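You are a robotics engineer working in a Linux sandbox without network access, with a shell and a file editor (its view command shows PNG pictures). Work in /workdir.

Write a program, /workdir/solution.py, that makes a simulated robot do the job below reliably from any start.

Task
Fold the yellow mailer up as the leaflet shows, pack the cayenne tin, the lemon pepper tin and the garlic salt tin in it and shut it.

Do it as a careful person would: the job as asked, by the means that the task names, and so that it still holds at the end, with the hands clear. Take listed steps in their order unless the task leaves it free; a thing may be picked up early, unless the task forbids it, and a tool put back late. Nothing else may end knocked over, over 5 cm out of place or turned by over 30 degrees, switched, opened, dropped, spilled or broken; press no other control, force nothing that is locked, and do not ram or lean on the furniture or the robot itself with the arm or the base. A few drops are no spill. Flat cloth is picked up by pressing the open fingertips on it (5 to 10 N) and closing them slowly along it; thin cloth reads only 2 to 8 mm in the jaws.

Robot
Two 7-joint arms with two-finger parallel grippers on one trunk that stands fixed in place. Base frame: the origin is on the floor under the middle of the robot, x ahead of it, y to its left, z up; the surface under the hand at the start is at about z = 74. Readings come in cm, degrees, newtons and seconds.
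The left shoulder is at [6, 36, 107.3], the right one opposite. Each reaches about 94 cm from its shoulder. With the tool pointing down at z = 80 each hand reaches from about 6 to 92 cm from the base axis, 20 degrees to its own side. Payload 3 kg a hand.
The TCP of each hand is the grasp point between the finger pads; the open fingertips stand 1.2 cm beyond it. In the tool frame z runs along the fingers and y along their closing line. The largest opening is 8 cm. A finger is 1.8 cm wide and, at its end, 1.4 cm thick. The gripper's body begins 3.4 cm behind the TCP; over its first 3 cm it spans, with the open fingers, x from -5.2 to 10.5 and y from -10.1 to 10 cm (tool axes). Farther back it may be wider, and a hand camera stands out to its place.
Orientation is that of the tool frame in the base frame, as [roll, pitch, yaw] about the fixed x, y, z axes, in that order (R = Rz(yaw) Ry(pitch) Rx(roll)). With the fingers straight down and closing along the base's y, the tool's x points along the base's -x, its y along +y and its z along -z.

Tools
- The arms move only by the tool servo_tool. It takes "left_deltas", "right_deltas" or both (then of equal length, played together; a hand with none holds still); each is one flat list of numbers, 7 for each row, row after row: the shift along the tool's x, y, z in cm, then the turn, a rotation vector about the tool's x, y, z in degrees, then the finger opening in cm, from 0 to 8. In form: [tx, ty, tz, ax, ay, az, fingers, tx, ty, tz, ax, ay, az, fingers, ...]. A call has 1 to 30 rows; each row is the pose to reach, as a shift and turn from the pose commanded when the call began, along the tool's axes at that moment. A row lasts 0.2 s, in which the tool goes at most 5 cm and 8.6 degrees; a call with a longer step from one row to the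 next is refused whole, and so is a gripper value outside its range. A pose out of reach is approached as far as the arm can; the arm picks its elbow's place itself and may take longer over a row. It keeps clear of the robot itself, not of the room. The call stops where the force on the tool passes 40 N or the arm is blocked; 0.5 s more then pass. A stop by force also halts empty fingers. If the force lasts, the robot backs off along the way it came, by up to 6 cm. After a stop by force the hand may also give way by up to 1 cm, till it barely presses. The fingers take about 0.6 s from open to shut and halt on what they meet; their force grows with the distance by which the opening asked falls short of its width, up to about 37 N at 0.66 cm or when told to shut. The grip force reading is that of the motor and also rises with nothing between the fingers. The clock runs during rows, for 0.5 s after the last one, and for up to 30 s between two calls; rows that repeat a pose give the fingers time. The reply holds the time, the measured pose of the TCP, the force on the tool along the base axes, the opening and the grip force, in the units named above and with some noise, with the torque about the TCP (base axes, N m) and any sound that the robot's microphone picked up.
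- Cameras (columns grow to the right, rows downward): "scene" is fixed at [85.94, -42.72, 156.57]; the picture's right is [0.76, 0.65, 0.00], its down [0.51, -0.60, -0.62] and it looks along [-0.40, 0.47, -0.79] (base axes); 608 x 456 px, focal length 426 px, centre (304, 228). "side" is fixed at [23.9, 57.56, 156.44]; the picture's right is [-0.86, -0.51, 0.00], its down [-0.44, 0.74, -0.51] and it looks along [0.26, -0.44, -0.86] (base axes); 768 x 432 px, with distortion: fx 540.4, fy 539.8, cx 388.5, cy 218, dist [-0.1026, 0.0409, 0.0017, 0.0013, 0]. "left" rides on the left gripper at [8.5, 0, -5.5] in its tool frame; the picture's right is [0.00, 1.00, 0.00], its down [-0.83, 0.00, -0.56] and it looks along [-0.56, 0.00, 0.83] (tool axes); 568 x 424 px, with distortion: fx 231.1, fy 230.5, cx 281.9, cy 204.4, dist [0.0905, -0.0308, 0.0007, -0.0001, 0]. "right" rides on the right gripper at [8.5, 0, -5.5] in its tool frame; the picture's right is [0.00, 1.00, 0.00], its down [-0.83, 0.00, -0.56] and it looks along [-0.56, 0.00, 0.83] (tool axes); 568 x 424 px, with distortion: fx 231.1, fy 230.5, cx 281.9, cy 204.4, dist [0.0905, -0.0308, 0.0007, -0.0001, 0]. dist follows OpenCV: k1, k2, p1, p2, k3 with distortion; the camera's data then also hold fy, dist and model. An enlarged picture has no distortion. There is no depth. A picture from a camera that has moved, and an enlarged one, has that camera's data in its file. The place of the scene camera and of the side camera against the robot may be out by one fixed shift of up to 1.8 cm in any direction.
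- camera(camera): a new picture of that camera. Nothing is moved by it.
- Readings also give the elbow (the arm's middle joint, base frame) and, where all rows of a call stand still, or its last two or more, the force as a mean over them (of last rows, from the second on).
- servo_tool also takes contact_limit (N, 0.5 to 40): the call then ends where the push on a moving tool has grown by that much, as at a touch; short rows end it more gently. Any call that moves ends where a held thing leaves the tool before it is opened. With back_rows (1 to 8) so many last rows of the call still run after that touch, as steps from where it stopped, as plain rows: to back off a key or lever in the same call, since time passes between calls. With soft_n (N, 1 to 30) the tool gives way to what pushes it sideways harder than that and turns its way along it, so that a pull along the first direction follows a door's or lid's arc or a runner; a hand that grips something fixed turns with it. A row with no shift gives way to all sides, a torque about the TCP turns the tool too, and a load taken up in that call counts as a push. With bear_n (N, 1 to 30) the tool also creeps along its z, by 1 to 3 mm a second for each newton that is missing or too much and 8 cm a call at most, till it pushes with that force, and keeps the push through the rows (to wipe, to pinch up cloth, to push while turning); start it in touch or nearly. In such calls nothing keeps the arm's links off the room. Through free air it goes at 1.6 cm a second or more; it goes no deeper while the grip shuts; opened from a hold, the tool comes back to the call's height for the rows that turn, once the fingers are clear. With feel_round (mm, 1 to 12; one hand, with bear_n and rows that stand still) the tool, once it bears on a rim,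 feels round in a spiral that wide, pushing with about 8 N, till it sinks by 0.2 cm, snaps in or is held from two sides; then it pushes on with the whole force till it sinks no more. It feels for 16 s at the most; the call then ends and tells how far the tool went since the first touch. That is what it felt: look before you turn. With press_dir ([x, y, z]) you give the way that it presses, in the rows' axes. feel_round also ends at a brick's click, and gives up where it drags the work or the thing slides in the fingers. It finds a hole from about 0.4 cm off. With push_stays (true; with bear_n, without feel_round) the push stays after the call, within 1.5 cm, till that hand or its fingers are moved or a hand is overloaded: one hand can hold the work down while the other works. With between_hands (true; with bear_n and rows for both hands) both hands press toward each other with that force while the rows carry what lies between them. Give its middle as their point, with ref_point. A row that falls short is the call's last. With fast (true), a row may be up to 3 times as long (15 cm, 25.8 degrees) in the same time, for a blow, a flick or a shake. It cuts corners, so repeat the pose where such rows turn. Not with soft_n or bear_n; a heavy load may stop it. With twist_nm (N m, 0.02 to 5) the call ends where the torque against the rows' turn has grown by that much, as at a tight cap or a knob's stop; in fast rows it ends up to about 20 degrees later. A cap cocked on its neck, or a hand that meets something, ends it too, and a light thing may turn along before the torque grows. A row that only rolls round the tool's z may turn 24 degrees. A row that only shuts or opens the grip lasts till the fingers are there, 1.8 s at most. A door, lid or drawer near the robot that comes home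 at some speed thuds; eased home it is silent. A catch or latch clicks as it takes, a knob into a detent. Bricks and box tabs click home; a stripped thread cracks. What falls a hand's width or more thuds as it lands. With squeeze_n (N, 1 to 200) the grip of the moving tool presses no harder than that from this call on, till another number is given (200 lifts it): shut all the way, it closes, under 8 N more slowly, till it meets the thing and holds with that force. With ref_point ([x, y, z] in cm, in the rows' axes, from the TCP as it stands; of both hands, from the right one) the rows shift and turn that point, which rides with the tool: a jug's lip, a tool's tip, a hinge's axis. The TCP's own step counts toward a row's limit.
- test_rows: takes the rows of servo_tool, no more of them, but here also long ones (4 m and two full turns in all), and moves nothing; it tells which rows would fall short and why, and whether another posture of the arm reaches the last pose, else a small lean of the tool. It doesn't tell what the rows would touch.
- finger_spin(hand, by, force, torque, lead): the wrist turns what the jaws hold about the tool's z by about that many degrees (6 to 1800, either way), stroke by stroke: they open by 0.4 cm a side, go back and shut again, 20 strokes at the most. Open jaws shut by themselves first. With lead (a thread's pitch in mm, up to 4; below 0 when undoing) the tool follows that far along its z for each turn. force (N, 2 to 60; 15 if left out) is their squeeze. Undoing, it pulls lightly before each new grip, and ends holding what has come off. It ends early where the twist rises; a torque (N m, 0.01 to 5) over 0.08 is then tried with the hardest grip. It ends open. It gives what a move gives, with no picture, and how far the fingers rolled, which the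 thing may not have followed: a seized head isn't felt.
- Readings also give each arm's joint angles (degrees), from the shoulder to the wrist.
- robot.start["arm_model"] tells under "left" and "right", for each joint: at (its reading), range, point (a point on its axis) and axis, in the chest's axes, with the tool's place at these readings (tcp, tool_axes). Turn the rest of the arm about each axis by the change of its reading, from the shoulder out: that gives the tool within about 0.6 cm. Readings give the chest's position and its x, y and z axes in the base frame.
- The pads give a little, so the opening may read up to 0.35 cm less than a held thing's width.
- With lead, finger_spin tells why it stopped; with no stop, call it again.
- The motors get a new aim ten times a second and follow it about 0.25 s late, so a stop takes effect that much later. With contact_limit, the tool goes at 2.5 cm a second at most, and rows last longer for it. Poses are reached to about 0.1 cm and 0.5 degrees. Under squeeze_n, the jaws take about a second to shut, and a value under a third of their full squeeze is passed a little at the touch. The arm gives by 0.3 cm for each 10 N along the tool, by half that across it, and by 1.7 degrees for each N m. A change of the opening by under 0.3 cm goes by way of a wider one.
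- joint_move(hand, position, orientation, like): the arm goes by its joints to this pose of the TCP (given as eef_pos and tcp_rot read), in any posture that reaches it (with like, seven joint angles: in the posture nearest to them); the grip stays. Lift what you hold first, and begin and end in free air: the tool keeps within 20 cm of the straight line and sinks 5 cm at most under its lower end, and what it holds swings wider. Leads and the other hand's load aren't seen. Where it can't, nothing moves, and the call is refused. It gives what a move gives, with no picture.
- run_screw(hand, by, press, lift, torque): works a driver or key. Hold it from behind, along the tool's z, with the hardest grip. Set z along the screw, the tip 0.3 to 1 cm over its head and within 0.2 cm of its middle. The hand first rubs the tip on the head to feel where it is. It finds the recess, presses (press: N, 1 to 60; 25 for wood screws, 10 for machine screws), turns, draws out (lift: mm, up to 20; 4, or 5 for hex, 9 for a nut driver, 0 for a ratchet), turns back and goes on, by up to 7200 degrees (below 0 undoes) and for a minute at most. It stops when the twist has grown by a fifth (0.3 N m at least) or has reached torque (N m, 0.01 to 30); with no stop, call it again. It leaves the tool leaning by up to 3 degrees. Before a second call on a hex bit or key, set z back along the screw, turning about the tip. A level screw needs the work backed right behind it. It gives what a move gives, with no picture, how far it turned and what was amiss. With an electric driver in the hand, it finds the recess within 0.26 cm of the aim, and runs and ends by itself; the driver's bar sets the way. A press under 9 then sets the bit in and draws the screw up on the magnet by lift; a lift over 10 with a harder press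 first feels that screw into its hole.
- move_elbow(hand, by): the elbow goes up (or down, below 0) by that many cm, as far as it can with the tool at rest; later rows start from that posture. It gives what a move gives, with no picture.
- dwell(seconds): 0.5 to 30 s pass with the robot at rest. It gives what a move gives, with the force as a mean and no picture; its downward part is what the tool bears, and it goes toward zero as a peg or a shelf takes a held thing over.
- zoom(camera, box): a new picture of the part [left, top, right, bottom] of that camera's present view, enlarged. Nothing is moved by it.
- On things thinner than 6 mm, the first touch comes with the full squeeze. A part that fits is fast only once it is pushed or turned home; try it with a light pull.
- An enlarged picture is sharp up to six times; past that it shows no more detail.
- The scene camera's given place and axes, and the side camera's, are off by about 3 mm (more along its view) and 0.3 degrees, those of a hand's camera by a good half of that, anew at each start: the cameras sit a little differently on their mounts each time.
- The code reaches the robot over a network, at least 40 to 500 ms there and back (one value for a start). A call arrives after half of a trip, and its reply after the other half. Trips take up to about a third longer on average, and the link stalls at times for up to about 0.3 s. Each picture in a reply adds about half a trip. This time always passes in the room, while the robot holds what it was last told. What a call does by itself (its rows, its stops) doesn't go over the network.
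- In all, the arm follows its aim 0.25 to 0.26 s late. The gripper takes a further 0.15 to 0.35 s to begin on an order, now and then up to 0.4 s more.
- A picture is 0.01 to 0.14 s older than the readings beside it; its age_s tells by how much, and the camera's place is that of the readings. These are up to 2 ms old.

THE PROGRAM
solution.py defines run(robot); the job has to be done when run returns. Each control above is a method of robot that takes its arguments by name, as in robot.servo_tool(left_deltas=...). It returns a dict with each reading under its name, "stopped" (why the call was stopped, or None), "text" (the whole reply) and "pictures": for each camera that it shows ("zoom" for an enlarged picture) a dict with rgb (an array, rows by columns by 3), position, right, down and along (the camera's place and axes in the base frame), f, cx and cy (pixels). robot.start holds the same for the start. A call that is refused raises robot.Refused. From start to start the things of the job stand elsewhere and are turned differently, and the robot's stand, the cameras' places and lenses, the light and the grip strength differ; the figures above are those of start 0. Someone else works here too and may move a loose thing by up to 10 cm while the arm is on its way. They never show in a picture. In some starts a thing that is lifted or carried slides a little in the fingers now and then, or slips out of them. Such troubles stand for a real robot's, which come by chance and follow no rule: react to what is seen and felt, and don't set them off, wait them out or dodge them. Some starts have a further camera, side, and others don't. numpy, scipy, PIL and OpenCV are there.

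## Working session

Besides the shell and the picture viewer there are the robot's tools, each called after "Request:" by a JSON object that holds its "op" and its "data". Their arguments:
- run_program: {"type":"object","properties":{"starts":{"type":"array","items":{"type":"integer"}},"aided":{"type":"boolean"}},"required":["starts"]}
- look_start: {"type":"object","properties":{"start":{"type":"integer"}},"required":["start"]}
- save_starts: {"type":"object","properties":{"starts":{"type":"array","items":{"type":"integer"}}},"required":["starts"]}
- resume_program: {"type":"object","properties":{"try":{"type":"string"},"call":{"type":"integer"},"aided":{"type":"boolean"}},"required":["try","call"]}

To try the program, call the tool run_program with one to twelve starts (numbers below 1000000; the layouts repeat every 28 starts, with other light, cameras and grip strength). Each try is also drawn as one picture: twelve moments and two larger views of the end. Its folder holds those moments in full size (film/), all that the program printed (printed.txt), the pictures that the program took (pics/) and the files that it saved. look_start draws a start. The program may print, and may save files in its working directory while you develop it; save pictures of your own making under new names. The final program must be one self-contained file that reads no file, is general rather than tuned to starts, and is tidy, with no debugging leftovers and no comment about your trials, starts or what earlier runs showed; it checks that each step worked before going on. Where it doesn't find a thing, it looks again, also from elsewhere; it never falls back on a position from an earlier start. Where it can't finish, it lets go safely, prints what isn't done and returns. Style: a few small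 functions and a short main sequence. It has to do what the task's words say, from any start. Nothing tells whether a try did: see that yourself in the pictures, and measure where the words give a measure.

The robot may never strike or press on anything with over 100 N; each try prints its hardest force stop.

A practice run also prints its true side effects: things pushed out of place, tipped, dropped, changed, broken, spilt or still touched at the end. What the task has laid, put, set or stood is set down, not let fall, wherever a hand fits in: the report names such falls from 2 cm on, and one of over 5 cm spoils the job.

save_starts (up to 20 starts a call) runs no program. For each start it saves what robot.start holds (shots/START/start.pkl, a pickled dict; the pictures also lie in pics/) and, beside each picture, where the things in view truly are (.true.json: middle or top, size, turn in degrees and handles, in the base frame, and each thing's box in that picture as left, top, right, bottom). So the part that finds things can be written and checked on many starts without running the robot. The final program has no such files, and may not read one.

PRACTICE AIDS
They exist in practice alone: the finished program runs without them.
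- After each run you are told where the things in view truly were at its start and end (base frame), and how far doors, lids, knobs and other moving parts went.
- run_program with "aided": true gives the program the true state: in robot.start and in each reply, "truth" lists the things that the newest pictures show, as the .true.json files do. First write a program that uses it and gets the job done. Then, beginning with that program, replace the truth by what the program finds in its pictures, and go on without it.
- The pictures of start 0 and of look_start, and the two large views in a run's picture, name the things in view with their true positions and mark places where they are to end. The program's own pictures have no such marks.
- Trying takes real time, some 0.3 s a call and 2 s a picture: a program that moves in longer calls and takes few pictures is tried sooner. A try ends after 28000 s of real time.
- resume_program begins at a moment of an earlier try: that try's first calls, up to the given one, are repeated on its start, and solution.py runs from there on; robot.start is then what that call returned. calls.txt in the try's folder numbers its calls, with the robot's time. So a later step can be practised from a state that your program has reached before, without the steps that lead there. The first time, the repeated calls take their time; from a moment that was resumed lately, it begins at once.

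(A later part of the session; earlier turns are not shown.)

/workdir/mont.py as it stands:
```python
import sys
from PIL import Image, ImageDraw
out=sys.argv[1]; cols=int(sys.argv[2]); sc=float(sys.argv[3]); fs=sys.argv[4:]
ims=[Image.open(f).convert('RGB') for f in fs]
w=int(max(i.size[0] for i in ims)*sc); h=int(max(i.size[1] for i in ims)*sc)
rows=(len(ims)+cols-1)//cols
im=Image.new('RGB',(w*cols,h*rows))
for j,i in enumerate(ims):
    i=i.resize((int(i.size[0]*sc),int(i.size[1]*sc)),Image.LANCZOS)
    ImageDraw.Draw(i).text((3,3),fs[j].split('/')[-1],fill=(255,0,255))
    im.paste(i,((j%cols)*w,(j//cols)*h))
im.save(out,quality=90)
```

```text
truly, parts that move: yellow mailer front wall turns from 90 (shut) to 0 (open) degrees: 0 at the start, 0 to 96.8 on the way, 83.6 at the end; yellow mailer right front ear turns from 90 (shut) to 0 (open) degrees: -0 at the start, -0 to 171.8 on the way, 89.4 at the end; yellow mailer right outer wall turns from 90 (shut) to 0 (open) degrees: -0 at the start, -0 to 90.1 on the way, 89.4 at the end; yellow mailer back wall turns from 90 (shut) to 0 (open) degrees: -0 at the start, -0 to 144 on the way, 83.6 at the end; yellow mailer right wall top turns from 90 (shut) to 0 (open) degrees: -0 at the start, -0 to 92.7 on the way, 89.7 at the end; yellow mailer right back ear turns from 90 (shut) to 0 (open) degrees: 0 at the start, -21.3 to 144 on the way, 89.4 at the end; yellow mailer right inner wall turns from 90 (shut) to 0 (open) degrees: -0 at the start, -0 to 109.8 on the way, 89.6 at the end; yellow mailer left front ear turns from 90 (shut) to 0 (open) degrees: -0 at the start, -0 to 167.5 on the way, 89.4 at the end
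Stopped: the cayenne tin could not be packed. Not done: pack the cayenne tin, pack the lemon pepper tin, pack the garlic salt tin, shut the lid.

start 165: the program ran to its end; ended at 701 s after 321 calls; force stops 1, the hardest at 40 N; side effects: none; picture: runs/110_start165/film.png
truly, at the start (base frame, cm): yellow mailer middle [46.4, 14.6, 74.1], turned 26.0 degrees; cayenne tin middle [61.2, -24.6, 75.6], turned 12.0 degrees; yellow mailer inside top [46.2, 15.0, 74.3], turned 26.0 degrees; lemon pepper tin middle [59.9, -16.2, 75.6], turned 7.0 degrees; garlic salt tin middle [58.6, -7.8, 75.6], turned 13.0 degrees; yellow mailer leaflet middle [79.1, 22.8, 87.3], turned -93.0 degrees; yellow mailer right inner wall middle [63.7, 23.0, 74.1], turned to -0.0 degrees (shut 90.0, open 0.0); yellow mailer right wall top middle [60.8, 21.6, 74.1], turned to -0.0 degrees (shut 90.0, open 0.0); yellow mailer right outer wall middle [57.9, 20.2, 74.1], turned to -0.0 degrees (shut 90.0, open 0.0); yellow mailer right back ear middle [53.5, 26.9, 74.1], turned to 0.0 degrees (shut 90.0, open 0.0); yellow mailer right front ear middle [60.4, 12.6, 74.1], turned to -0.0 degrees (shut 90.0, open 0.0); yellow mailer right lid wing middle [49.1, 33.8, 74.1], turned to 0.0 degrees (shut 90.0, open 0.0); small teal board middle [59.9, -16.2, 74.4], turned 9.0 degrees; yellow mailer back wall middle [42.8, 21.9, 74.1], turned to -0.0 degrees (shut 90.0, open 0.0); yellow mailer front wall middle [49.9, 7.3, 74.1], turned to 0.0 degrees (shut 90.0, open 0.0); yellow mailer lid middle [39.4, 29.0, 74.1], turned to -0.0 degrees (shut 90.0, open 0.0)
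truly, at the end (base frame, cm): yellow mailer middle [49.1, 21.1, 74.1], turned -90.0 degrees; cayenne tin middle [49.5, 15.9, 75.1], turned 0.0 degrees; yellow mailer inside top [49.5, 21.1, 74.3], turned -90.0 degrees; lemon pepper tin middle [49.8, 26.6, 75.1], turned -1.0 degrees; garlic salt tin middle [49.7, 21.1, 75.1], turned -1.0 degrees; yellow mailer right wall top middle [49.1, 11.6, 80.0], turned to 92.2 degrees (shut 90.0, open 0.0); yellow mailer left wall top middle [49.1, 30.6, 80.1], turned to 86.2 degrees (shut 90.0, open 0.0); yellow mailer right front ear middle [45.9, 11.6, 77.2], turned to 89.4 degrees (shut 90.0, open 0.0); yellow mailer right outer wall middle [49.1, 11.3, 77.1], turned to 89.5 degrees (shut 90.0, open 0.0); yellow mailer right lid wing middle [49.2, 12.5, 77.7], turned to 93.0 degrees (shut 90.0, open 0.0); yellow mailer right inner wall middle [49.1, 12.0, 77.2], turned to 87.1 degrees (shut 90.0, open 0.0); yellow mailer left front ear middle [45.9, 30.6, 77.2], turned to 89.4 degrees (shut 90.0, open 0.0); yellow mailer left outer wall middle [49.1, 31.0, 77.1], turned to 89.5 degrees (shut 90.0, open 0.0); yellow mailer right back ear middle [51.9, 11.6, 76.9], turned to 89.4 degrees (shut 90.0, open 0.0); yellow mailer left inner wall middle [49.1, 30.3, 77.2], turned to 93.1 degrees (shut 90.0, open 0.0); yellow mailer left lid wing middle [49.2, 29.7, 77.7], turned to 93.3 degrees (shut 90.0, open 0.0)
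truly, parts that move: yellow mailer right inner wall turns from 90 (shut) to 0 (open) degrees: -0 at the start, -0 to 110.5 on the way, 87.1 at the end; yellow mailer right wall top turns from 90 (shut) to 0 (open) degrees: -0 at the start, -0.1 to 93.6 on the way, 92.2 at the end; yellow mailer right outer wall turns from 90 (shut) to 0 (open) degrees: -0 at the start, -0 to 90.7 on the way, 89.5 at the end; yellow mailer right back ear turns from 90 (shut) to 0 (open) degrees: 0 at the start, -25 to 144 on the way, 89.4 at the end; yellow mailer right front ear turns from 90 (shut) to 0 (open) degrees: -0 at the start, -0 to 169.3 on the way, 89.4 at the end; yellow mailer right lid wing turns from 90 (shut) to 0 (open) degrees: 0 at the start, 0 to 172 on the way, 93 at the end; yellow mailer back wall turns from 90 (shut) to 0 (open) degrees: -0 at the start, -0 to 145.4 on the way, 91.3 at the end; yellow mailer front wall turns from 90 (shut) to 0 (open) degrees: 0 at the start, 0 to 96.1 on the way, 84.3 at the end
The mailer is folded, packed and shut.

start 166: the program ran to its end; ended at 650 s after 335 calls; force stops 1, the hardest at 40 N; side effects: none; picture: runs/110_start166/film.png
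truly, at the start (base frame, cm): yellow mailer middle [49.0, 23.0, 74.1], turned -88.0 degrees; cayenne tin middle [61.5, -13.7, 75.6], turned 88.0 degrees; yellow mailer inside top [49.4, 23.0, 74.3], turned -88.0 degrees; lemon pepper tin middle [53.0, -13.0, 75.6], turned 83.0 degrees; garlic salt tin middle [44.5, -12.2, 75.6], turned 89.0 degrees; yellow mailer back wall middle [57.1, 23.3, 74.1], turned to -0.0 degrees (shut 90.0, open 0.0); yellow mailer lid middle [65.0, 23.6, 74.1], turned to -0.0 degrees (shut 90.0, open 0.0); yellow mailer left back ear middle [56.5, 35.0, 74.1], turned to 0.0 degrees (shut 90.0, open 0.0); yellow mailer right back ear middle [57.4, 11.6, 74.1], turned to 0.0 degrees (shut 90.0, open 0.0); yellow mailer left lid wing middle [64.6, 34.4, 74.1], turned to 0.0 degrees (shut 90.0, open 0.0); yellow mailer left outer wall middle [48.5, 35.8, 74.1], turned to -0.0 degrees (shut 90.0, open 0.0); yellow mailer right lid wing middle [65.5, 12.8, 74.1], turned to 0.0 degrees (shut 90.0, open 0.0); yellow mailer front wall middle [40.9, 22.7, 74.1], turned to 0.0 degrees (shut 90.0, open 0.0); yellow mailer right outer wall middle [49.5, 10.2, 74.1], turned to -0.0 degrees (shut 90.0, open 0.0); yellow mailer tuck flap middle [72.6, 23.9, 74.1], turned to -0.0 degrees (shut 90.0, open 0.0); yellow mailer left wall top middle [48.4, 39.1, 74.1], turned to -0.0 degrees (shut 90.0, open 0.0)
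truly, at the end (base frame, cm): yellow mailer middle [49.9, 21.0, 74.1], turned -89.0 degrees; cayenne tin middle [50.6, 15.5, 75.1], turned 1.0 degrees; yellow mailer inside top [50.3, 21.0, 74.3], turned -89.0 degrees; lemon pepper tin middle [50.6, 26.2, 75.1], turned 1.0 degrees; garlic salt tin middle [50.5, 21.0, 75.1], turned 1.0 degrees; yellow mailer right wall top middle [50.1, 11.5, 80.0], turned to 91.4 degrees (shut 90.0, open 0.0); yellow mailer left wall top middle [49.8, 30.5, 80.1], turned to 85.4 degrees (shut 90.0, open 0.0); yellow mailer right front ear middle [46.9, 11.5, 77.2], turned to 89.5 degrees (shut 90.0, open 0.0); yellow mailer right outer wall middle [50.1, 11.2, 77.1], turned to 89.5 degrees (shut 90.0, open 0.0); yellow mailer right lid wing middle [50.2, 12.3, 77.7], turned to 89.0 degrees (shut 90.0, open 0.0); yellow mailer left front ear middle [46.6, 30.5, 77.2], turned to 89.4 degrees (shut 90.0, open 0.0); yellow mailer right inner wall middle [50.1, 11.9, 77.2], turned to 87.9 degrees (shut 90.0, open 0.0); yellow mailer left outer wall middle [49.8, 30.9, 77.1], turned to 89.5 degrees (shut 90.0, open 0.0); small teal board middle [53.0, -13.0, 74.4], turned 85.0 degrees; yellow mailer left inner wall middle [49.8, 30.2, 77.2], turned to 93.9 degrees (shut 90.0, open 0.0); yellow mailer left lid wing middle [49.9, 29.6, 77.7], turned to 92.9 degrees (shut 90.0, open 0.0)
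truly, parts that move: yellow mailer back wall turns from 90 (shut) to 0 (open) degrees: -0 at the start, -0 to 144.2 on the way, 91.3 at the end; yellow mailer lid turns from 90 (shut) to 0 (open) degrees: -0 at the start, -57.9 to 91.2 on the way, 91.1 at the end; yellow mailer left back ear turns from 90 (shut) to 0 (open) degrees: 0 at the start, -21.7 to 144.5 on the way, 89.5 at the end; yellow mailer right back ear turns from 90 (shut) to 0 (open) degrees: 0 at the start, -21.7 to 142.3 on the way, 89.4 at the end; yellow mailer left lid wing turns from 90 (shut) to 0 (open) degrees: 0 at the start, -1.5 to 172 on the way, 92.9 at the end; yellow mailer left outer wall turns from 90 (shut) to 0 (open) degrees: -0 at the start, -0 to 90.4 on the way, 89.5 at the end; yellow mailer right lid wing turns from 90 (shut) to 0 (open) degrees: 0 at the start, 0 to 163.4 on the way, 89 at the end; yellow mailer front wall turns from 90 (shut) to 0 (open) degrees: 0 at the start, 0 to 96.3 on the way, 84 at the end
The mailer is folded, packed and shut.

start 167: the program ran to its end; ended at 689 s after 334 calls; force stops 0; side effects: none; picture: runs/110_start167/film.png
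truly, at the start (base frame, cm): yellow mailer middle [50.4, 28.4, 74.1], turned -40.0 degrees; cayenne tin middle [67.2, -27.3, 75.6], turned 14.0 degrees; yellow mailer inside top [50.6, 28.7, 74.3], turned -40.0 degrees; lemon pepper tin middle [65.5, -19.0, 75.6], turned 9.0 degrees; garlic salt tin middle [63.8, -10.7, 75.6], turned 15.0 degrees; yellow mailer right back ear middle [64.5, 26.9, 74.1], turned to 0.0 degrees (shut 90.0, open 0.0); yellow mailer back wall middle [55.6, 34.6, 74.1], turned to -0.0 degrees (shut 90.0, open 0.0); yellow mailer right lid wing middle [69.0, 33.6, 74.1], turned to 0.0 degrees (shut 90.0, open 0.0); yellow mailer lid middle [60.8, 40.6, 74.1], turned to -0.0 degrees (shut 90.0, open 0.0); yellow mailer right outer wall middle [60.1, 20.1, 74.1], turned to -0.0 degrees (shut 90.0, open 0.0); yellow mailer leaflet middle [83.4, 30.4, 87.3], turned -104.0 degrees; yellow mailer right wall top middle [62.6, 18.0, 74.1], turned to -0.0 degrees (shut 90.0, open 0.0); small teal board middle [65.5, -19.0, 74.4], turned 11.0 degrees; yellow mailer right inner wall middle [65.1, 15.9, 74.1], turned to -0.0 degrees (shut 90.0, open 0.0); yellow mailer tuck flap middle [65.7, 46.4, 74.1], turned to -0.0 degrees (shut 90.0, open 0.0); yellow mailer right front ear middle [54.2, 14.7, 74.1], turned to -0.0 degrees (shut 90.0, open 0.0)
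truly, at the end (base frame, cm): yellow mailer middle [49.6, 21.8, 74.1], turned -90.0 degrees; cayenne tin middle [50.3, 16.4, 75.1], turned 1.0 degrees; yellow mailer inside top [50.0, 21.8, 74.3], turned -90.0 degrees; lemon pepper tin middle [50.2, 27.1, 75.1], turned 0.0 degrees; garlic salt tin middle [50.4, 21.8, 75.1], turned 0.0 degrees; yellow mailer right wall top middle [49.7, 12.3, 80.0], turned to 92.5 degrees (shut 90.0, open 0.0); yellow mailer left wall top middle [49.5, 31.4, 80.1], turned to 86.0 degrees (shut 90.0, open 0.0); yellow mailer right front ear middle [46.5, 12.3, 77.2], turned to 89.5 degrees (shut 90.0, open 0.0); yellow mailer right outer wall middle [49.7, 12.0, 77.1], turned to 89.5 degrees (shut 90.0, open 0.0); yellow mailer right lid wing middle [49.8, 13.1, 77.7], turned to 89.1 degrees (shut 90.0, open 0.0); yellow mailer right inner wall middle [49.7, 12.7, 77.2], turned to 86.8 degrees (shut 90.0, open 0.0); yellow mailer left front ear middle [46.4, 31.3, 77.2], turned to 89.4 degrees (shut 90.0, open 0.0); yellow mailer left outer wall middle [49.5, 31.7, 77.1], turned to 89.5 degrees (shut 90.0, open 0.0); yellow mailer left inner wall middle [49.5, 31.0, 77.2], turned to 93.3 degrees (shut 90.0, open 0.0); yellow mailer left lid wing middle [49.6, 30.6, 77.7], turned to 89.7 degrees (shut 90.0, open 0.0); yellow mailer left back ear middle [52.4, 31.4, 76.9], turned to 89.5 degrees (shut 90.0, open 0.0)
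truly, parts that move: yellow mailer right back ear turns from 90 (shut) to 0 (open) degrees: 0 at the start, -18.4 to 141.9 on the way, 89.4 at the end; yellow mailer back wall turns from 90 (shut) to 0 (open) degrees: -0 at the start, -0 to 143 on the way, 91.3 at the end; yellow mailer right lid wing turns from 90 (shut) to 0 (open) degrees: 0 at the start, 0 to 165.2 on the way, 89.1 at the end; yellow mailer lid turns from 90 (shut) to 0 (open) degrees: -0 at the start, -56.6 to 91.3 on the way, 91.2 at the end; yellow mailer right outer wall turns from 90 (shut) to 0 (open) degrees: -0 at the start, -0 to 90.7 on the way, 89.5 at the end; yellow mailer right wall top turns from 90 (shut) to 0 (open) degrees: -0 at the start, -0 to 93.1 on the way, 92.5 at the end; yellow mailer right inner wall turns from 90 (shut) to 0 (open) degrees: -0 at the start, -0 to 109.7 on the way, 86.8 at the end; yellow mailer tuck flap turns from 90 (shut) to 0 (open) degrees: -0 at the start, -0 to 117.6 on the way, 88.2 at the end
The mailer is folded, packed and shut.

start 168: the program ran to its end; ended at 629 s after 334 calls; force stops 1, the hardest at 40 N; side effects: none; picture: runs/110_start168/film.png
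truly, at the start (base frame, cm): yellow mailer middle [40.9, 18.7, 74.1], turned -118.0 degrees; cayenne tin middle [62.7, -19.7, 75.6], turned 156.0 degrees; yellow mailer inside top [41.3, 18.5, 74.3], turned -118.0 degrees; lemon pepper tin middle [58.8, -27.3, 75.6], turned 151.0 degrees; garlic salt tin middle [54.9, -34.8, 75.6], turned 157.0 degrees; yellow mailer left back ear middle [53.4, 25.4, 74.1], turned to 0.0 degrees (shut 90.0, open 0.0); yellow mailer left lid wing middle [60.2, 20.9, 74.1], turned to 0.0 degrees (shut 90.0, open 0.0); yellow mailer back wall middle [48.1, 15.0, 74.1], turned to -0.0 degrees (shut 90.0, open 0.0); yellow mailer left outer wall middle [46.9, 30.1, 74.1], turned to -0.0 degrees (shut 90.0, open 0.0); yellow mailer lid middle [55.1, 11.3, 74.1], turned to -0.0 degrees (shut 90.0, open 0.0); yellow mailer left wall top middle [48.4, 33.0, 74.1], turned to -0.0 degrees (shut 90.0, open 0.0); yellow mailer left inner wall middle [49.9, 35.8, 74.1], turned to -0.0 degrees (shut 90.0, open 0.0); yellow mailer tuck flap middle [61.8, 7.7, 74.1], turned to -0.0 degrees (shut 90.0, open 0.0); yellow mailer left front ear middle [39.3, 32.8, 74.1], turned to -0.0 degrees (shut 90.0, open 0.0); yellow mailer front wall middle [33.8, 22.5, 74.1], turned to 0.0 degrees (shut 90.0, open 0.0); small teal board middle [58.8, -27.3, 74.4], turned 153.0 degrees
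truly, at the end (base frame, cm): yellow mailer middle [48.3, 21.4, 74.1], turned -89.0 degrees; cayenne tin middle [49.1, 16.0, 75.1], turned -179.0 degrees; yellow mailer inside top [48.7, 21.4, 74.3], turned -89.0 degrees; lemon pepper tin middle [48.8, 26.7, 75.1], turned -179.0 degrees; yellow mailer right wall top middle [48.5, 11.9, 80.0], turned to 90.5 degrees (shut 90.0, open 0.0); yellow mailer left wall top middle [48.2, 30.9, 80.1], turned to 87.3 degrees (shut 90.0, open 0.0); yellow mailer right front ear middle [45.3, 11.8, 77.2], turned to 89.4 degrees (shut 90.0, open 0.0); yellow mailer right outer wall middle [48.5, 11.5, 77.1], turned to 89.5 degrees (shut 90.0, open 0.0); yellow mailer left front ear middle [45.0, 30.8, 77.2], turned to 89.4 degrees (shut 90.0, open 0.0); yellow mailer right lid wing middle [48.5, 12.7, 77.7], turned to 91.6 degrees (shut 90.0, open 0.0); yellow mailer right inner wall middle [48.5, 12.2, 77.2], turned to 88.8 degrees (shut 90.0, open 0.0); yellow mailer left outer wall middle [48.2, 31.2, 77.1], turned to 89.5 degrees (shut 90.0, open 0.0); yellow mailer left inner wall middle [48.2, 30.5, 77.2], turned to 92.0 degrees (shut 90.0, open 0.0); yellow mailer left lid wing middle [48.3, 29.9, 77.7], turned to 93.4 degrees (shut 90.0, open 0.0); yellow mailer right back ear middle [51.3, 11.9, 76.9], turned to 89.5 degrees (shut 90.0, open 0.0); yellow mailer left back ear middle [51.0, 30.9, 76.9], turned to 89.4 degrees (shut 90.0, open 0.0)
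truly, parts that move: yellow mailer left back ear turns from 90 (shut) to 0 (open) degrees: 0 at the start, -23.4 to 144.4 on the way, 89.4 at the end; yellow mailer left lid wing turns from 90 (shut) to 0 (open) degrees: 0 at the start, -1.5 to 172 on the way, 93.4 at the end; yellow mailer back wall turns from 90 (shut) to 0 (open) degrees: -0 at the start, -0 to 144.8 on the way, 91.3 at the end; yellow mailer left outer wall turns from 90 (shut) to 0 (open) degrees: -0 at the start, -0 to 90.4 on the way, 89.5 at the end; yellow mailer lid turns from 90 (shut) to 0 (open) degrees: -0 at the start, -56.8 to 90.8 on the way, 90.7 at the end; yellow mailer left wall top turns from 90 (shut) to 0 (open) degrees: -0 at the start, -0 to 91.1 on the way, 87.3 at the end; yellow mailer left inner wall turns from 90 (shut) to 0 (open) degrees: -0 at the start, -0 to 109.5 on the way, 92 at the end; yellow mailer tuck flap turns from 90 (shut) to 0 (open) degrees: -0 at the start, -0.6 to 116.6 on the way, 88.6 at the end
The mailer is folded, packed and shut.

start 170: the program ran to its end; ended at 674 s after 324 calls; force stops 0; side effects: none; picture: runs/110_start170/film.png
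truly, at the start (base frame, cm): yellow mailer middle [58.0, 17.5, 74.1], turned -17.0 degrees; cayenne tin middle [67.7, -23.8, 75.6], turned 36.0 degrees; yellow mailer inside top [58.1, 17.9, 74.3], turned -17.0 degrees; lemon pepper tin middle [63.0, -16.7, 75.6], turned 31.0 degrees; garlic salt tin middle [58.3, -9.5, 75.6], turned 37.0 degrees; yellow mailer back wall middle [60.3, 25.3, 74.1], turned to -0.0 degrees (shut 90.0, open 0.0); yellow mailer lid middle [62.6, 32.8, 74.1], turned to -0.0 degrees (shut 90.0, open 0.0); yellow mailer right back ear middle [71.5, 21.7, 74.1], turned to 0.0 degrees (shut 90.0, open 0.0); yellow mailer left back ear middle [49.1, 28.5, 74.1], turned to 0.0 degrees (shut 90.0, open 0.0); yellow mailer right lid wing middle [73.0, 29.7, 74.1], turned to 0.0 degrees (shut 90.0, open 0.0); yellow mailer left lid wing middle [52.3, 36.0, 74.1], turned to 0.0 degrees (shut 90.0, open 0.0); yellow mailer tuck flap middle [64.9, 40.1, 74.1], turned to -0.0 degrees (shut 90.0, open 0.0); small teal board middle [63.0, -16.7, 74.4], turned 33.0 degrees; yellow mailer right outer wall middle [70.2, 13.8, 74.1], turned to -0.0 degrees (shut 90.0, open 0.0); yellow mailer left outer wall middle [45.7, 21.2, 74.1], turned to -0.0 degrees (shut 90.0, open 0.0); yellow mailer front wall middle [55.6, 9.8, 74.1], turned to 0.0 degrees (shut 90.0, open 0.0)
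truly, at the end (base frame, cm): yellow mailer middle [49.8, 21.5, 74.1], turned -90.0 degrees; cayenne tin middle [50.2, 16.2, 75.1], turned 0.0 degrees; yellow mailer inside top [50.2, 21.5, 74.3], turned -90.0 degrees; lemon pepper tin middle [50.1, 26.8, 75.1], turned 1.0 degrees; garlic salt tin middle [50.4, 21.7, 75.1], turned 0.0 degrees; yellow mailer right wall top middle [49.8, 12.0, 80.0], turned to 92.4 degrees (shut 90.0, open 0.0); yellow mailer left wall top middle [49.7, 31.1, 80.1], turned to 84.7 degrees (shut 90.0, open 0.0); yellow mailer right front ear middle [46.6, 12.0, 77.2], turned to 89.4 degrees (shut 90.0, open 0.0); yellow mailer right outer wall middle [49.8, 11.7, 77.1], turned to 89.5 degrees (shut 90.0, open 0.0); yellow mailer left front ear middle [46.5, 31.0, 77.2], turned to 89.4 degrees (shut 90.0, open 0.0); yellow mailer right lid wing middle [49.9, 12.9, 77.7], turned to 91.6 degrees (shut 90.0, open 0.0); yellow mailer right inner wall middle [49.8, 12.4, 77.2], turned to 86.9 degrees (shut 90.0, open 0.0); yellow mailer left outer wall middle [49.7, 31.4, 77.1], turned to 89.5 degrees (shut 90.0, open 0.0); yellow mailer right back ear middle [52.6, 12.0, 76.9], turned to 89.5 degrees (shut 90.0, open 0.0); yellow mailer left inner wall middle [49.7, 30.7, 77.2], turned to 94.6 degrees (shut 90.0, open 0.0); yellow mailer left lid wing middle [49.8, 30.1, 77.7], turned to 93.4 degrees (shut 90.0, open 0.0)
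truly, parts that move: yellow mailer back wall turns from 90 (shut) to 0 (open) degrees: -0 at the start, -0 to 144.7 on the way, 91.3 at the end; yellow mailer lid turns from 90 (shut) to 0 (open) degrees: -0 at the start, -57 to 91.4 on the way, 91.3 at the end; yellow mailer right back ear turns from 90 (shut) to 0 (open) degrees: 0 at the start, -23.2 to 141.4 on the way, 89.5 at the end; yellow mailer left back ear turns from 90 (shut) to 0 (open) degrees: 0 at the start, -23.2 to 140.2 on the way, 89.5 at the end; yellow mailer right lid wing turns from 90 (shut) to 0 (open) degrees: 0 at the start, 0 to 172 on the way, 91.6 at the end; yellow mailer left lid wing turns from 90 (shut) to 0 (open) degrees: 0 at the start, -0.3 to 171.8 on the way, 93.4 at the end; yellow mailer tuck flap turns from 90 (shut) to 0 (open) degrees: -0 at the start, -0.6 to 109.6 on the way, 88.1 at the end; yellow mailer right outer wall turns from 90 (shut) to 0 (open) degrees: -0 at the start, -0 to 90.5 on the way, 89.5 at the end
The mailer is folded, packed and shut.

start 172: the program ran to its end; ended at 634 s after 320 calls; force stops 0; side effects: none; picture: runs/110_start172/film.png
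truly, at the start (base frame, cm): yellow mailer middle [49.7, 20.1, 74.1], turned -104.0 degrees; cayenne tin middle [49.2, -13.6, 75.6], turned 179.0 degrees; yellow mailer inside top [50.1, 20.0, 74.3], turned -104.0 degrees; lemon pepper tin middle [48.6, -22.1, 75.6], turned 174.0 degrees; garlic salt tin middle [48.0, -30.6, 75.6], turned -180.0 degrees; yellow mailer front wall middle [41.8, 22.0, 74.1], turned to 0.0 degrees (shut 90.0, open 0.0); yellow mailer back wall middle [57.6, 18.2, 74.1], turned to -0.0 degrees (shut 90.0, open 0.0); yellow mailer right outer wall middle [46.7, 7.7, 74.1], turned to -0.0 degrees (shut 90.0, open 0.0); yellow mailer right front ear middle [39.2, 10.6, 74.1], turned to -0.0 degrees (shut 90.0, open 0.0); yellow mailer left outer wall middle [52.7, 32.5, 74.1], turned to -0.0 degrees (shut 90.0, open 0.0); yellow mailer left front ear middle [44.7, 33.4, 74.1], turned to -0.0 degrees (shut 90.0, open 0.0); small teal board middle [48.6, -22.1, 74.4], turned 176.0 degrees; yellow mailer right back ear middle [54.6, 6.8, 74.1], turned to 0.0 degrees (shut 90.0, open 0.0); yellow mailer left back ear middle [60.2, 29.6, 74.1], turned to 0.0 degrees (shut 90.0, open 0.0); yellow mailer right wall top middle [45.9, 4.5, 74.1], turned to -0.0 degrees (shut 90.0, open 0.0); yellow mailer left wall top middle [53.5, 35.7, 74.1], turned to -0.0 degrees (shut 90.0, open 0.0)
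truly, at the end (base frame, cm): yellow mailer middle [49.8, 21.3, 74.1], turned -89.0 degrees; cayenne tin middle [50.4, 15.9, 75.1], turned -179.0 degrees; yellow mailer inside top [50.2, 21.3, 74.3], turned -89.0 degrees; lemon pepper tin middle [50.3, 26.5, 75.1], turned -179.0 degrees; garlic salt tin middle [50.2, 21.2, 75.1], turned -179.0 degrees; yellow mailer right wall top middle [49.9, 11.8, 80.0], turned to 91.4 degrees (shut 90.0, open 0.0); yellow mailer left wall top middle [49.6, 30.8, 80.1], turned to 85.6 degrees (shut 90.0, open 0.0); yellow mailer right front ear middle [46.7, 11.7, 77.2], turned to 89.5 degrees (shut 90.0, open 0.0); yellow mailer right outer wall middle [49.9, 11.5, 77.1], turned to 89.5 degrees (shut 90.0, open 0.0); yellow mailer left front ear middle [46.4, 30.8, 77.2], turned to 89.4 degrees (shut 90.0, open 0.0); yellow mailer right lid wing middle [50.0, 12.7, 77.7], turned to 92.2 degrees (shut 90.0, open 0.0); yellow mailer right inner wall middle [49.9, 12.2, 77.2], turned to 87.9 degrees (shut 90.0, open 0.0); yellow mailer left outer wall middle [49.6, 31.2, 77.1], turned to 89.5 degrees (shut 90.0, open 0.0); yellow mailer left inner wall middle [49.6, 30.4, 77.2], turned to 93.6 degrees (shut 90.0, open 0.0); yellow mailer left lid wing middle [49.7, 29.9, 77.7], turned to 92.9 degrees (shut 90.0, open 0.0); yellow mailer right back ear middle [52.8, 11.8, 76.9], turned to 89.4 degrees (shut 90.0, open 0.0)
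truly, parts that move: yellow mailer front wall turns from 90 (shut) to 0 (open) degrees: 0 at the start, 0 to 96.5 on the way, 84 at the end; yellow mailer back wall turns from 90 (shut) to 0 (open) degrees: -0 at the start, -0 to 144.4 on the way, 91.3 at the end; yellow mailer right outer wall turns from 90 (shut) to 0 (open) degrees: -0 at the start, -0 to 90.7 on the way, 89.5 at the end; yellow mailer right front ear turns from 90 (shut) to 0 (open) degrees: -0 at the start, -0 to 170.3 on the way, 89.5 at the end; yellow mailer left outer wall turns from 90 (shut) to 0 (open) degrees: -0 at the start, -0 to 90.4 on the way, 89.5 at the end; yellow mailer left front ear turns from 90 (shut) to 0 (open) degrees: -0 at the start, -0 to 167.6 on the way, 89.4 at the end; yellow mailer right back ear turns from 90 (shut) to 0 (open) degrees: 0 at the start, -22.4 to 143.3 on the way, 89.4 at the end; yellow mailer left back ear turns from 90 (shut) to 0 (open) degrees: 0 at the start, -22.4 to 143.8 on the way, 89.5 at the end
The mailer is folded, packed and shut.

start 174: the program ran to its end; ended at 425 s after 254 calls; force stops 1, the hardest at 40 N; side effects: none; picture: runs/110_start174/film.png
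truly, at the start (base frame, cm): yellow mailer middle [52.0, 25.0, 74.1], turned -64.0 degrees; cayenne tin middle [86.7, -9.2, 75.6], turned 148.0 degrees; yellow mailer inside top [52.3, 25.2, 74.3], turned -64.0 degrees; lemon pepper tin middle [81.8, -16.2, 75.6], turned 143.0 degrees; garlic salt tin middle [76.9, -23.1, 75.6], turned 149.0 degrees; yellow mailer front wall middle [44.7, 21.5, 74.1], turned to 0.0 degrees (shut 90.0, open 0.0); yellow mailer back wall middle [59.3, 28.6, 74.1], turned to -0.0 degrees (shut 90.0, open 0.0); yellow mailer right front ear middle [49.9, 11.0, 74.1], turned to -0.0 degrees (shut 90.0, open 0.0); yellow mailer right outer wall middle [57.5, 13.5, 74.1], turned to -0.0 degrees (shut 90.0, open 0.0); yellow mailer left front ear middle [39.7, 32.2, 74.1], turned to -0.0 degrees (shut 90.0, open 0.0); yellow mailer left outer wall middle [46.4, 36.6, 74.1], turned to -0.0 degrees (shut 90.0, open 0.0); yellow mailer right wall top middle [59.0, 10.6, 74.1], turned to -0.0 degrees (shut 90.0, open 0.0); yellow mailer right back ear middle [64.2, 17.9, 74.1], turned to 0.0 degrees (shut 90.0, open 0.0); yellow mailer right inner wall middle [60.4, 7.7, 74.1], turned to -0.0 degrees (shut 90.0, open 0.0); yellow mailer left back ear middle [54.0, 39.1, 74.1], turned to 0.0 degrees (shut 90.0, open 0.0); yellow mailer left wall top middle [45.0, 39.5, 74.1], turned to -0.0 degrees (shut 90.0, open 0.0)
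truly, at the end (base frame, cm): yellow mailer middle [50.5, 20.8, 74.2], turned -13.0 degrees; cayenne tin middle [86.7, -9.2, 75.6], turned 148.0 degrees; yellow mailer inside top [50.6, 21.2, 74.3], turned -13.0 degrees; lemon pepper tin middle [81.8, -16.2, 75.6], turned 143.0 degrees; garlic salt tin middle [76.9, -23.1, 75.6], turned 149.0 degrees; yellow mailer left outer wall middle [38.0, 23.7, 74.2], turned to 0.2 degrees (shut 90.0, open 0.0); yellow mailer left wall top middle [34.8, 24.5, 74.2], turned to -0.0 degrees (shut 90.0, open 0.0); yellow mailer left front ear middle [37.2, 15.7, 74.2], turned to -0.0 degrees (shut 90.0, open 0.0); yellow mailer left back ear middle [40.8, 31.2, 74.2], turned to 0.9 degrees (shut 90.0, open 0.0); yellow mailer left inner wall middle [31.7, 25.2, 74.2], turned to -0.0 degrees (shut 90.0, open 0.0); yellow mailer front wall middle [48.7, 13.0, 74.2], turned to 0.5 degrees (shut 90.0, open 0.0); yellow mailer left lid wing middle [43.4, 38.5, 76.2], turned to 0.0 degrees (shut 90.0, open 0.0); yellow mailer back wall middle [52.3, 28.7, 74.2], turned to -0.0 degrees (shut 90.0, open 0.0); yellow mailer lid middle [54.0, 36.0, 76.2], turned to 24.0 degrees (shut 90.0, open 0.0); yellow mailer tuck flap middle [55.6, 42.8, 79.3], turned to -0.3 degrees (shut 90.0, open 0.0); yellow mailer right outer wall middle [62.9, 17.9, 74.2], turned to 0.1 degrees (shut 90.0, open 0.0)
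truly, parts that move: yellow mailer front wall turns from 90 (shut) to 0 (open) degrees: 0 at the start, 0 to 0.7 on the way, 0.5 at the end; yellow mailer back wall turns from 90 (shut) to 0 (open) degrees: -0 at the start, -0 to 1.1 on the way, -0 at the end; yellow mailer right front ear turns from 90 (shut) to 0 (open) degrees: -0 at the start, -0 to 2 on the way, 1 at the end; yellow mailer right outer wall turns from 90 (shut) to 0 (open) degrees: -0 at the start, -0 to 0.2 on the way, 0.1 at the end; yellow mailer left front ear turns from 90 (shut) to 0 (open) degrees: -0 at the start, -0 to -0 on the way, -0 at the end; yellow mailer left outer wall turns from 90 (shut) to 0 (open) degrees: -0 at the start, -0 to 0.2 on the way, 0.2 at the end; yellow mailer right wall top turns from 90 (shut) to 0 (open) degrees: -0 at the start, -0.1 to -0 on the way, -0.1 at the end; yellow mailer right back ear turns from 90 (shut) to 0 (open) degrees: 0 at the start, 0 to 0.1 on the way, 0.1 at the end
Stopped: the back wall would not fold. Not done: fold the mailer, pack the cayenne tin, pack the lemon pepper tin, pack the garlic salt tin, shut the lid.

start 175: the program ran to its end; ended at 686 s after 347 calls; force stops 1, the hardest at 40 N; side effects: none; picture: runs/110_start175/film.png
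truly, at the start (base frame, cm): yellow mailer middle [56.6, 24.3, 74.1], turned 163.0 degrees; cayenne tin middle [73.3, -22.4, 75.6], turned 61.0 degrees; yellow mailer inside top [56.5, 23.9, 74.3], turned 163.0 degrees; lemon pepper tin middle [66.2, -17.9, 75.6], turned 56.0 degrees; garlic salt tin middle [59.0, -13.3, 75.6], turned 62.0 degrees; yellow mailer right outer wall middle [44.4, 28.0, 74.1], turned to -0.0 degrees (shut 90.0, open 0.0); yellow mailer right wall top middle [41.3, 29.0, 74.1], turned to -0.0 degrees (shut 90.0, open 0.0); small teal board middle [66.2, -17.9, 74.4], turned 58.0 degrees; yellow mailer right back ear middle [43.1, 20.1, 74.1], turned to 0.0 degrees (shut 90.0, open 0.0); yellow mailer right inner wall middle [38.2, 29.9, 74.1], turned to -0.0 degrees (shut 90.0, open 0.0); yellow mailer right front ear middle [47.8, 35.3, 74.1], turned to -0.0 degrees (shut 90.0, open 0.0); yellow mailer back wall middle [54.3, 16.5, 74.1], turned to -0.0 degrees (shut 90.0, open 0.0); yellow mailer right lid wing middle [41.6, 12.1, 74.1], turned to 0.0 degrees (shut 90.0, open 0.0); yellow mailer front wall middle [59.0, 32.0, 74.1], turned to 0.0 degrees (shut 90.0, open 0.0); yellow mailer tuck flap middle [49.7, 1.7, 74.1], turned to -0.0 degrees (shut 90.0, open 0.0); yellow mailer lid middle [51.9, 8.9, 74.1], turned to -0.0 degrees (shut 90.0, open 0.0)
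truly, at the end (base frame, cm): yellow mailer middle [49.8, 22.2, 74.1], turned -89.0 degrees; cayenne tin middle [50.5, 16.8, 75.1], turned 0.0 degrees; yellow mailer inside top [50.2, 22.2, 74.3], turned -89.0 degrees; lemon pepper tin middle [50.4, 27.4, 75.1], turned 0.0 degrees; garlic salt tin middle [50.2, 22.2, 75.1], turned 0.0 degrees; yellow mailer right wall top middle [49.9, 12.6, 80.0], turned to 92.5 degrees (shut 90.0, open 0.0); yellow mailer left wall top middle [49.7, 31.7, 80.1], turned to 86.2 degrees (shut 90.0, open 0.0); yellow mailer right front ear middle [46.7, 12.6, 77.2], turned to 89.4 degrees (shut 90.0, open 0.0); yellow mailer right outer wall middle [49.9, 12.3, 77.1], turned to 89.5 degrees (shut 90.0, open 0.0); yellow mailer left front ear middle [46.5, 31.6, 77.2], turned to 89.4 degrees (shut 90.0, open 0.0); yellow mailer right lid wing middle [50.0, 13.5, 77.7], turned to 91.6 degrees (shut 90.0, open 0.0); yellow mailer right inner wall middle [49.9, 13.0, 77.2], turned to 86.8 degrees (shut 90.0, open 0.0); yellow mailer left outer wall middle [49.7, 32.0, 77.1], turned to 89.5 degrees (shut 90.0, open 0.0); yellow mailer left inner wall middle [49.7, 31.3, 77.2], turned to 93.1 degrees (shut 90.0, open 0.0); yellow mailer left lid wing middle [49.8, 30.8, 77.7], turned to 92.8 degrees (shut 90.0, open 0.0); yellow mailer right back ear middle [52.7, 12.7, 76.9], turned to 89.4 degrees (shut 90.0, open 0.0)
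truly, parts that move: yellow mailer right outer wall turns from 90 (shut) to 0 (open) degrees: -0 at the start, -0.1 to 90.5 on the way, 89.5 at the end; yellow mailer right wall top turns from 90 (shut) to 0 (open) degrees: -0 at the start, -0 to 93.4 on the way, 92.5 at the end; yellow mailer right back ear turns from 90 (shut) to 0 (open) degrees: 0 at the start, -23 to 142.7 on the way, 89.4 at the end; yellow mailer right inner wall turns from 90 (shut) to 0 (open) degrees: -0 at the start, -0 to 109.8 on the way, 86.8 at the end; yellow mailer right front ear turns from 90 (shut) to 0 (open) degrees: -0 at the start, -0 to 172 on the way, 89.4 at the end; yellow mailer back wall turns from 90 (shut) to 0 (open) degrees: -0 at the start, -0 to 144.7 on the way, 91.3 at the end; yellow mailer right lid wing turns from 90 (shut) to 0 (open) degrees: 0 at the start, 0 to 172 on the way, 91.6 at the end; yellow mailer front wall turns from 90 (shut) to 0 (open) degrees: 0 at the start, 0 to 96.5 on the way, 84.3 at the end
The mailer is folded, packed and shut.

start 187: the program ran to its end; ended at 624 s after 328 calls; force stops 1, the hardest at 40 N; side effects: none; picture: runs/110_start187/film.png
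truly, at the start (base frame, cm): yellow mailer middle [36.8, 10.3, 74.1], turned -103.0 degrees; cayenne tin middle [70.5, -13.0, 75.6], turned 100.0 degrees; yellow mailer inside top [37.2, 10.2, 74.3], turned -103.0 degrees; lemon pepper tin middle [62.1, -14.0, 75.6], turned 95.0 degrees; garlic salt tin middle [53.6, -15.0, 75.6], turned 101.0 degrees; small teal board middle [62.1, -14.0, 74.4], turned 97.0 degrees; yellow mailer left lid wing middle [54.9, 17.3, 74.1], turned to 0.0 degrees (shut 90.0, open 0.0); yellow mailer left back ear middle [47.2, 20.0, 74.1], turned to 0.0 degrees (shut 90.0, open 0.0); yellow mailer leaflet middle [77.4, 22.7, 87.3], turned -101.0 degrees; yellow mailer left outer wall middle [39.7, 22.8, 74.1], turned to -0.0 degrees (shut 90.0, open 0.0); yellow mailer left wall top middle [40.4, 26.0, 74.1], turned to -0.0 degrees (shut 90.0, open 0.0); yellow mailer left inner wall middle [41.1, 29.1, 74.1], turned to -0.0 degrees (shut 90.0, open 0.0); yellow mailer lid middle [52.5, 6.7, 74.1], turned to -0.0 degrees (shut 90.0, open 0.0); yellow mailer back wall middle [44.8, 8.5, 74.1], turned to -0.0 degrees (shut 90.0, open 0.0); yellow mailer tuck flap middle [59.9, 5.1, 74.1], turned to -0.0 degrees (shut 90.0, open 0.0); yellow mailer left front ear middle [31.7, 23.5, 74.1], turned to -0.0 degrees (shut 90.0, open 0.0)
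truly, at the end (base frame, cm): yellow mailer middle [45.1, 21.1, 74.1], turned -89.0 degrees; cayenne tin middle [45.5, 15.7, 75.1], turned 1.0 degrees; yellow mailer inside top [45.5, 21.1, 74.3], turned -89.0 degrees; lemon pepper tin middle [45.4, 26.3, 75.1], turned 1.0 degrees; garlic salt tin middle [45.7, 21.1, 75.1], turned 1.0 degrees; yellow mailer right wall top middle [45.2, 11.6, 80.0], turned to 92.3 degrees (shut 90.0, open 0.0); yellow mailer left wall top middle [45.0, 30.7, 80.1], turned to 86.1 degrees (shut 90.0, open 0.0); yellow mailer right front ear middle [42.0, 11.6, 77.2], turned to 89.5 degrees (shut 90.0, open 0.0); yellow mailer right outer wall middle [45.2, 11.3, 77.1], turned to 89.5 degrees (shut 90.0, open 0.0); yellow mailer left front ear middle [41.8, 30.6, 77.2], turned to 89.4 degrees (shut 90.0, open 0.0); yellow mailer right lid wing middle [45.3, 12.4, 77.7], turned to 89.6 degrees (shut 90.0, open 0.0); yellow mailer right inner wall middle [45.2, 12.0, 77.2], turned to 87.0 degrees (shut 90.0, open 0.0); yellow mailer left outer wall middle [45.0, 31.0, 77.1], turned to 89.5 degrees (shut 90.0, open 0.0); yellow mailer left lid wing middle [45.1, 29.9, 77.7], turned to 89.0 degrees (shut 90.0, open 0.0); yellow mailer left inner wall middle [45.0, 30.3, 77.2], turned to 93.2 degrees (shut 90.0, open 0.0); yellow mailer right back ear middle [48.0, 11.7, 76.9], turned to 89.4 degrees (shut 90.0, open 0.0)
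truly, parts that move: yellow mailer left lid wing turns from 90 (shut) to 0 (open) degrees: 0 at the start, 0 to 168.2 on the way, 89 at the end; yellow mailer left back ear turns from 90 (shut) to 0 (open) degrees: 0 at the start, -22.9 to 140.5 on the way, 89.5 at the end; yellow mailer left outer wall turns from 90 (shut) to 0 (open) degrees: -0 at the start, -0 to 90.5 on the way, 89.5 at the end; yellow mailer left wall top turns from 90 (shut) to 0 (open) degrees: -0 at the start, -0 to 89.4 on the way, 86.1 at the end; yellow mailer left inner wall turns from 90 (shut) to 0 (open) degrees: -0 at the start, -0 to 110.1 on the way, 93.2 at the end; yellow mailer lid turns from 90 (shut) to 0 (open) degrees: -0 at the start, -56.5 to 91.4 on the way, 91.3 at the end; yellow mailer back wall turns from 90 (shut) to 0 (open) degrees: -0 at the start, -0 to 144.6 on the way, 91.3 at the end; yellow mailer tuck flap turns from 90 (shut) to 0 (open) degrees: -0 at the start, -0.8 to 112.3 on the way, 88.1 at the end
The mailer is folded, packed and shut.
```

```bash
cd /workdir; ls runs/110_start164/pics | tail -75 | tr '\n' ' '; echo; sed -n '195,270p' runs/110_start164/calls.txt | awk '{printf "%s:%s:%s ", $1,$2,substr($4,1,3)}'; echo; echo; awk '{printf "%s:%s:%s ", $1,$2,substr($4,1,3)}' runs/110_start174/calls.txt | cut -c1-1700; echo; ls runs/110_start174/pics | tr '\n' ' '; python3 mont.py m.png 4 0.55 $(ls runs/110_start164/pics/*_right.png | awk -F/ '{n=substr($NF,1,3)+0; if(n>215) print}' | head -12)
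```

```text
296_right.png 299_right.json 299_right.png 307_left.json 307_left.png 310_right.json 310_right.png 312_right.json 312_right.png 320_left.json 320_left.png 324_right.json 324_right.png 326_right.json 326_right.png 330_right.json 330_right.png 334_left.json 334_left.png 335_right.json 335_right.png 348_left.json 348_left.png 351_right.json 351_right.png 353_right.json 353_right.png 357_right.json 357_right.png 361_left.json 361_left.png 362_right.json 362_right.png 375_left.json 375_left.png 378_right.json 378_right.png 380_right.json 380_right.png 388_left.json 388_left.png 391_right.json 391_right.png 393_right.json 393_right.png 402_left.json 402_left.png 405_right.json 405_right.png 407_right.json 407_right.png 415_left.json 415_left.png 418_right.json 418_right.png 420_right.json 420_right.png 428_left.json 428_left.png 432_right.json 432_right.png 434_right.json 434_right.png 442_left.json 442_left.png 445_right.json 445_right.png 447_right.json 447_right.png 455_left.json 455_left.png 458_right.json 458_right.png 461_right.json 461_right.png 
195:435.5:ser 196:437.3:ser 197:438.7:ser 198:440.7:ser 199:440.7:cam 200:442.1:ser 201:445.1:joi 202:445.2:cam 203:447.1:ser 204:447.2:cam 205:448.2:ser 206:450.4:ser 207:452.4:ser 208:452.5:cam 209:453.3:ser 210:455.1:ser 211:455.9:ser 212:456.7:ser 213:456.8:cam 214:457.1:cam 215:459.5:ser 216:461.0:ser 217:462.1:ser 218:463.3:ser 219:464.3:ser 220:466.3:ser 221:467.6:ser 222:469.6:ser 223:471.6:ser 224:473.0:ser 225:473.8:ser 226:473.9:cam 227:474.9:ser 228:476.4:joi 229:476.5:cam 230:478.4:ser 231:478.5:cam 232:479.6:ser 233:481.6:ser 234:482.4:ser 235:484.8:ser 236:487.2:ser 237:488.4:ser 238:489.2:ser 239:489.3:cam 240:490.5:ser 241:492.1:joi 242:492.2:cam 243:494.2:ser 244:494.3:cam 245:495.4:ser 246:497.5:ser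 247:498.3:ser 248:500.7:ser 249:502.9:ser 250:504.1:ser 251:504.8:ser 252:504.9:cam 253:506.1:ser 254:507.7:joi 255:507.8:cam 256:510.5:ser 257:510.6:cam 258:511.7:ser 259:513.7:ser 260:514.5:ser 261:516.9:ser 262:519.1:ser 263:520.4:ser 264:521.2:ser 265:521.3:cam 266:522.5:ser 267:524.1:joi 268:524.2:cam 269:526.1:ser 270:526.2:cam 

1:1.4:ser 2:1.5:cam 3:2.1:cam 4:4.8:ser 5:7.4:ser 6:8.3:ser 7:10.5:ser 8:17.5:ser 9:20.9:ser 10:22.9:ser 11:25.5:ser 12:27.1:ser 13:27.2:cam 14:29.0:ser 15:31.0:ser 16:31.1:cam 17:31.2:cam 18:34.0:ser 19:34.9:mov 20:37.4:ser 21:38.7:mov 22:40.5:ser 23:41.7:ser 24:41.8:cam 25:41.9:cam 26:43.9:ser 27:45.7:ser 28:45.8:cam 29:46.0:cam 30:47.2:ser 31:47.3:cam 32:48.6:ser 33:50.8:ser 34:50.9:cam 35:52.4:ser 36:54.0:ser 37:55.0:ser 38:56.0:ser 39:57.1:ser 40:58.1:ser 41:59.1:ser 42:60.1:ser 43:61.1:ser 44:62.1:ser 45:63.1:ser 46:65.3:ser 47:67.5:ser 48:69.9:ser 49:73.3:ser 50:79.9:ser 51:82.1:ser 52:87.0:ser 53:93.6:dwe 54:98.6:ser 55:101.0:ser 56:102.9:ser 57:104.8:ser 58:106.0:ser 59:106.1:cam 60:109.0:ser 61:110.2:ser 62:110.3:cam 63:110.4:cam 64:112.3:ser 65:113.2:mov 66:115.0:ser 67:116.2:mov 68:118.0:ser 69:118.9:mov 70:120.1:ser 71:120.2:cam 72:120.3:cam 73:121.3:mov 74:123.1:ser 75:124.8:ser 76:124.9:cam 77:125.2:cam 78:126.4:ser 79:126.5:cam 80:127.7:ser 81:127.8:cam 82:129.1:ser 83:131.3:ser 84:131.4:cam 85:133.9:ser 86:135.5:ser 87:136.5:ser 88:137.5:ser 89:138.5:ser 90:139.5:ser 91:140.5:ser 92:141.4:ser 93:142.4:ser 94:143.4:ser 95:144.4:ser 96:145.4:ser 97:146.4:ser 98:147.4:ser 99:151.2:ser 100:153.8:ser 101:160.3:ser 102:162.6:ser 103:166.7:ser 104:173.3:dwe 105:178.3:ser 106:180.7:ser 107:182.5:ser 108:184.3:ser 109:185.5:ser 110:185.6:cam 111:188.5:ser 112:189.9:ser 113:190.0:cam 114:190.1:cam 115:191.1:mov 116:193.6:ser 117:195.0:mov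 118:196.8:ser 119:198.5:ser 120:199.4:mov 121:200.6:ser 122:200.7:cam 123:200.9:cam 124:202.4:mov 125:204.2:ser 126:206.1:ser 127:206.2:cam 128:206.4:cam 129:208.1:ser 130:208.2:cam 131:209.7:ser 132:211.9:ser 133:212.0:cam 134:21

000_left.json 000_left.png 000_right.json 000_right.png 000_scene.json 000_scene.png 000_side.json 000_side.png 002_left.json 002_left.png 003_right.json 003_right.png 016_left.json 016_left.png 020_left.json 020_left.png 021_right.json 021_right.png 030_left.json 030_left.png 031_right.json 031_right.png 035_left.json 035_left.png 036_right.json 036_right.png 038_left.json 038_left.png 042_left.json 042_left.png 075_left.json 075_left.png 079_left.json 079_left.png 080_right.json 080_right.png 089_left.json 089_left.png 090_right.json 090_right.png 095_left.json 095_left.png 096_right.json 096_right.png 098_left.json 098_left.png 101_left.json 101_left.png 104_left.json 104_left.png 136_left.json 136_left.png 139_left.json 139_left.png 140_right.json 140_right.png 149_left.json 149_left.png 150_right.json 150_right.png 155_left.json 155_left.png 156_right.json 156_right.png 158_left.json 158_left.png 161_left.json 161_left.png 191_left.json 191_left.png 195_left.json 195_left.png 196_right.json 196_right.png 201_left.json 201_left.png 202_right.json 202_right.png 205_left.json 205_left.png 206_right.json 206_right.png 209_left.json 209_left.png 212_left.json 212_left.png 241_left.json 241_left.png 244_left.json 244_left.png 245_right.json 245_right.png 252_left.json 252_left.png 253_right.json 253_right.png 256_left.json 256_left.png 257_right.json 257_right.png 259_left.json 259_left.png 262_left.json 262_left.png 291_left.json 291_left.png 
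```

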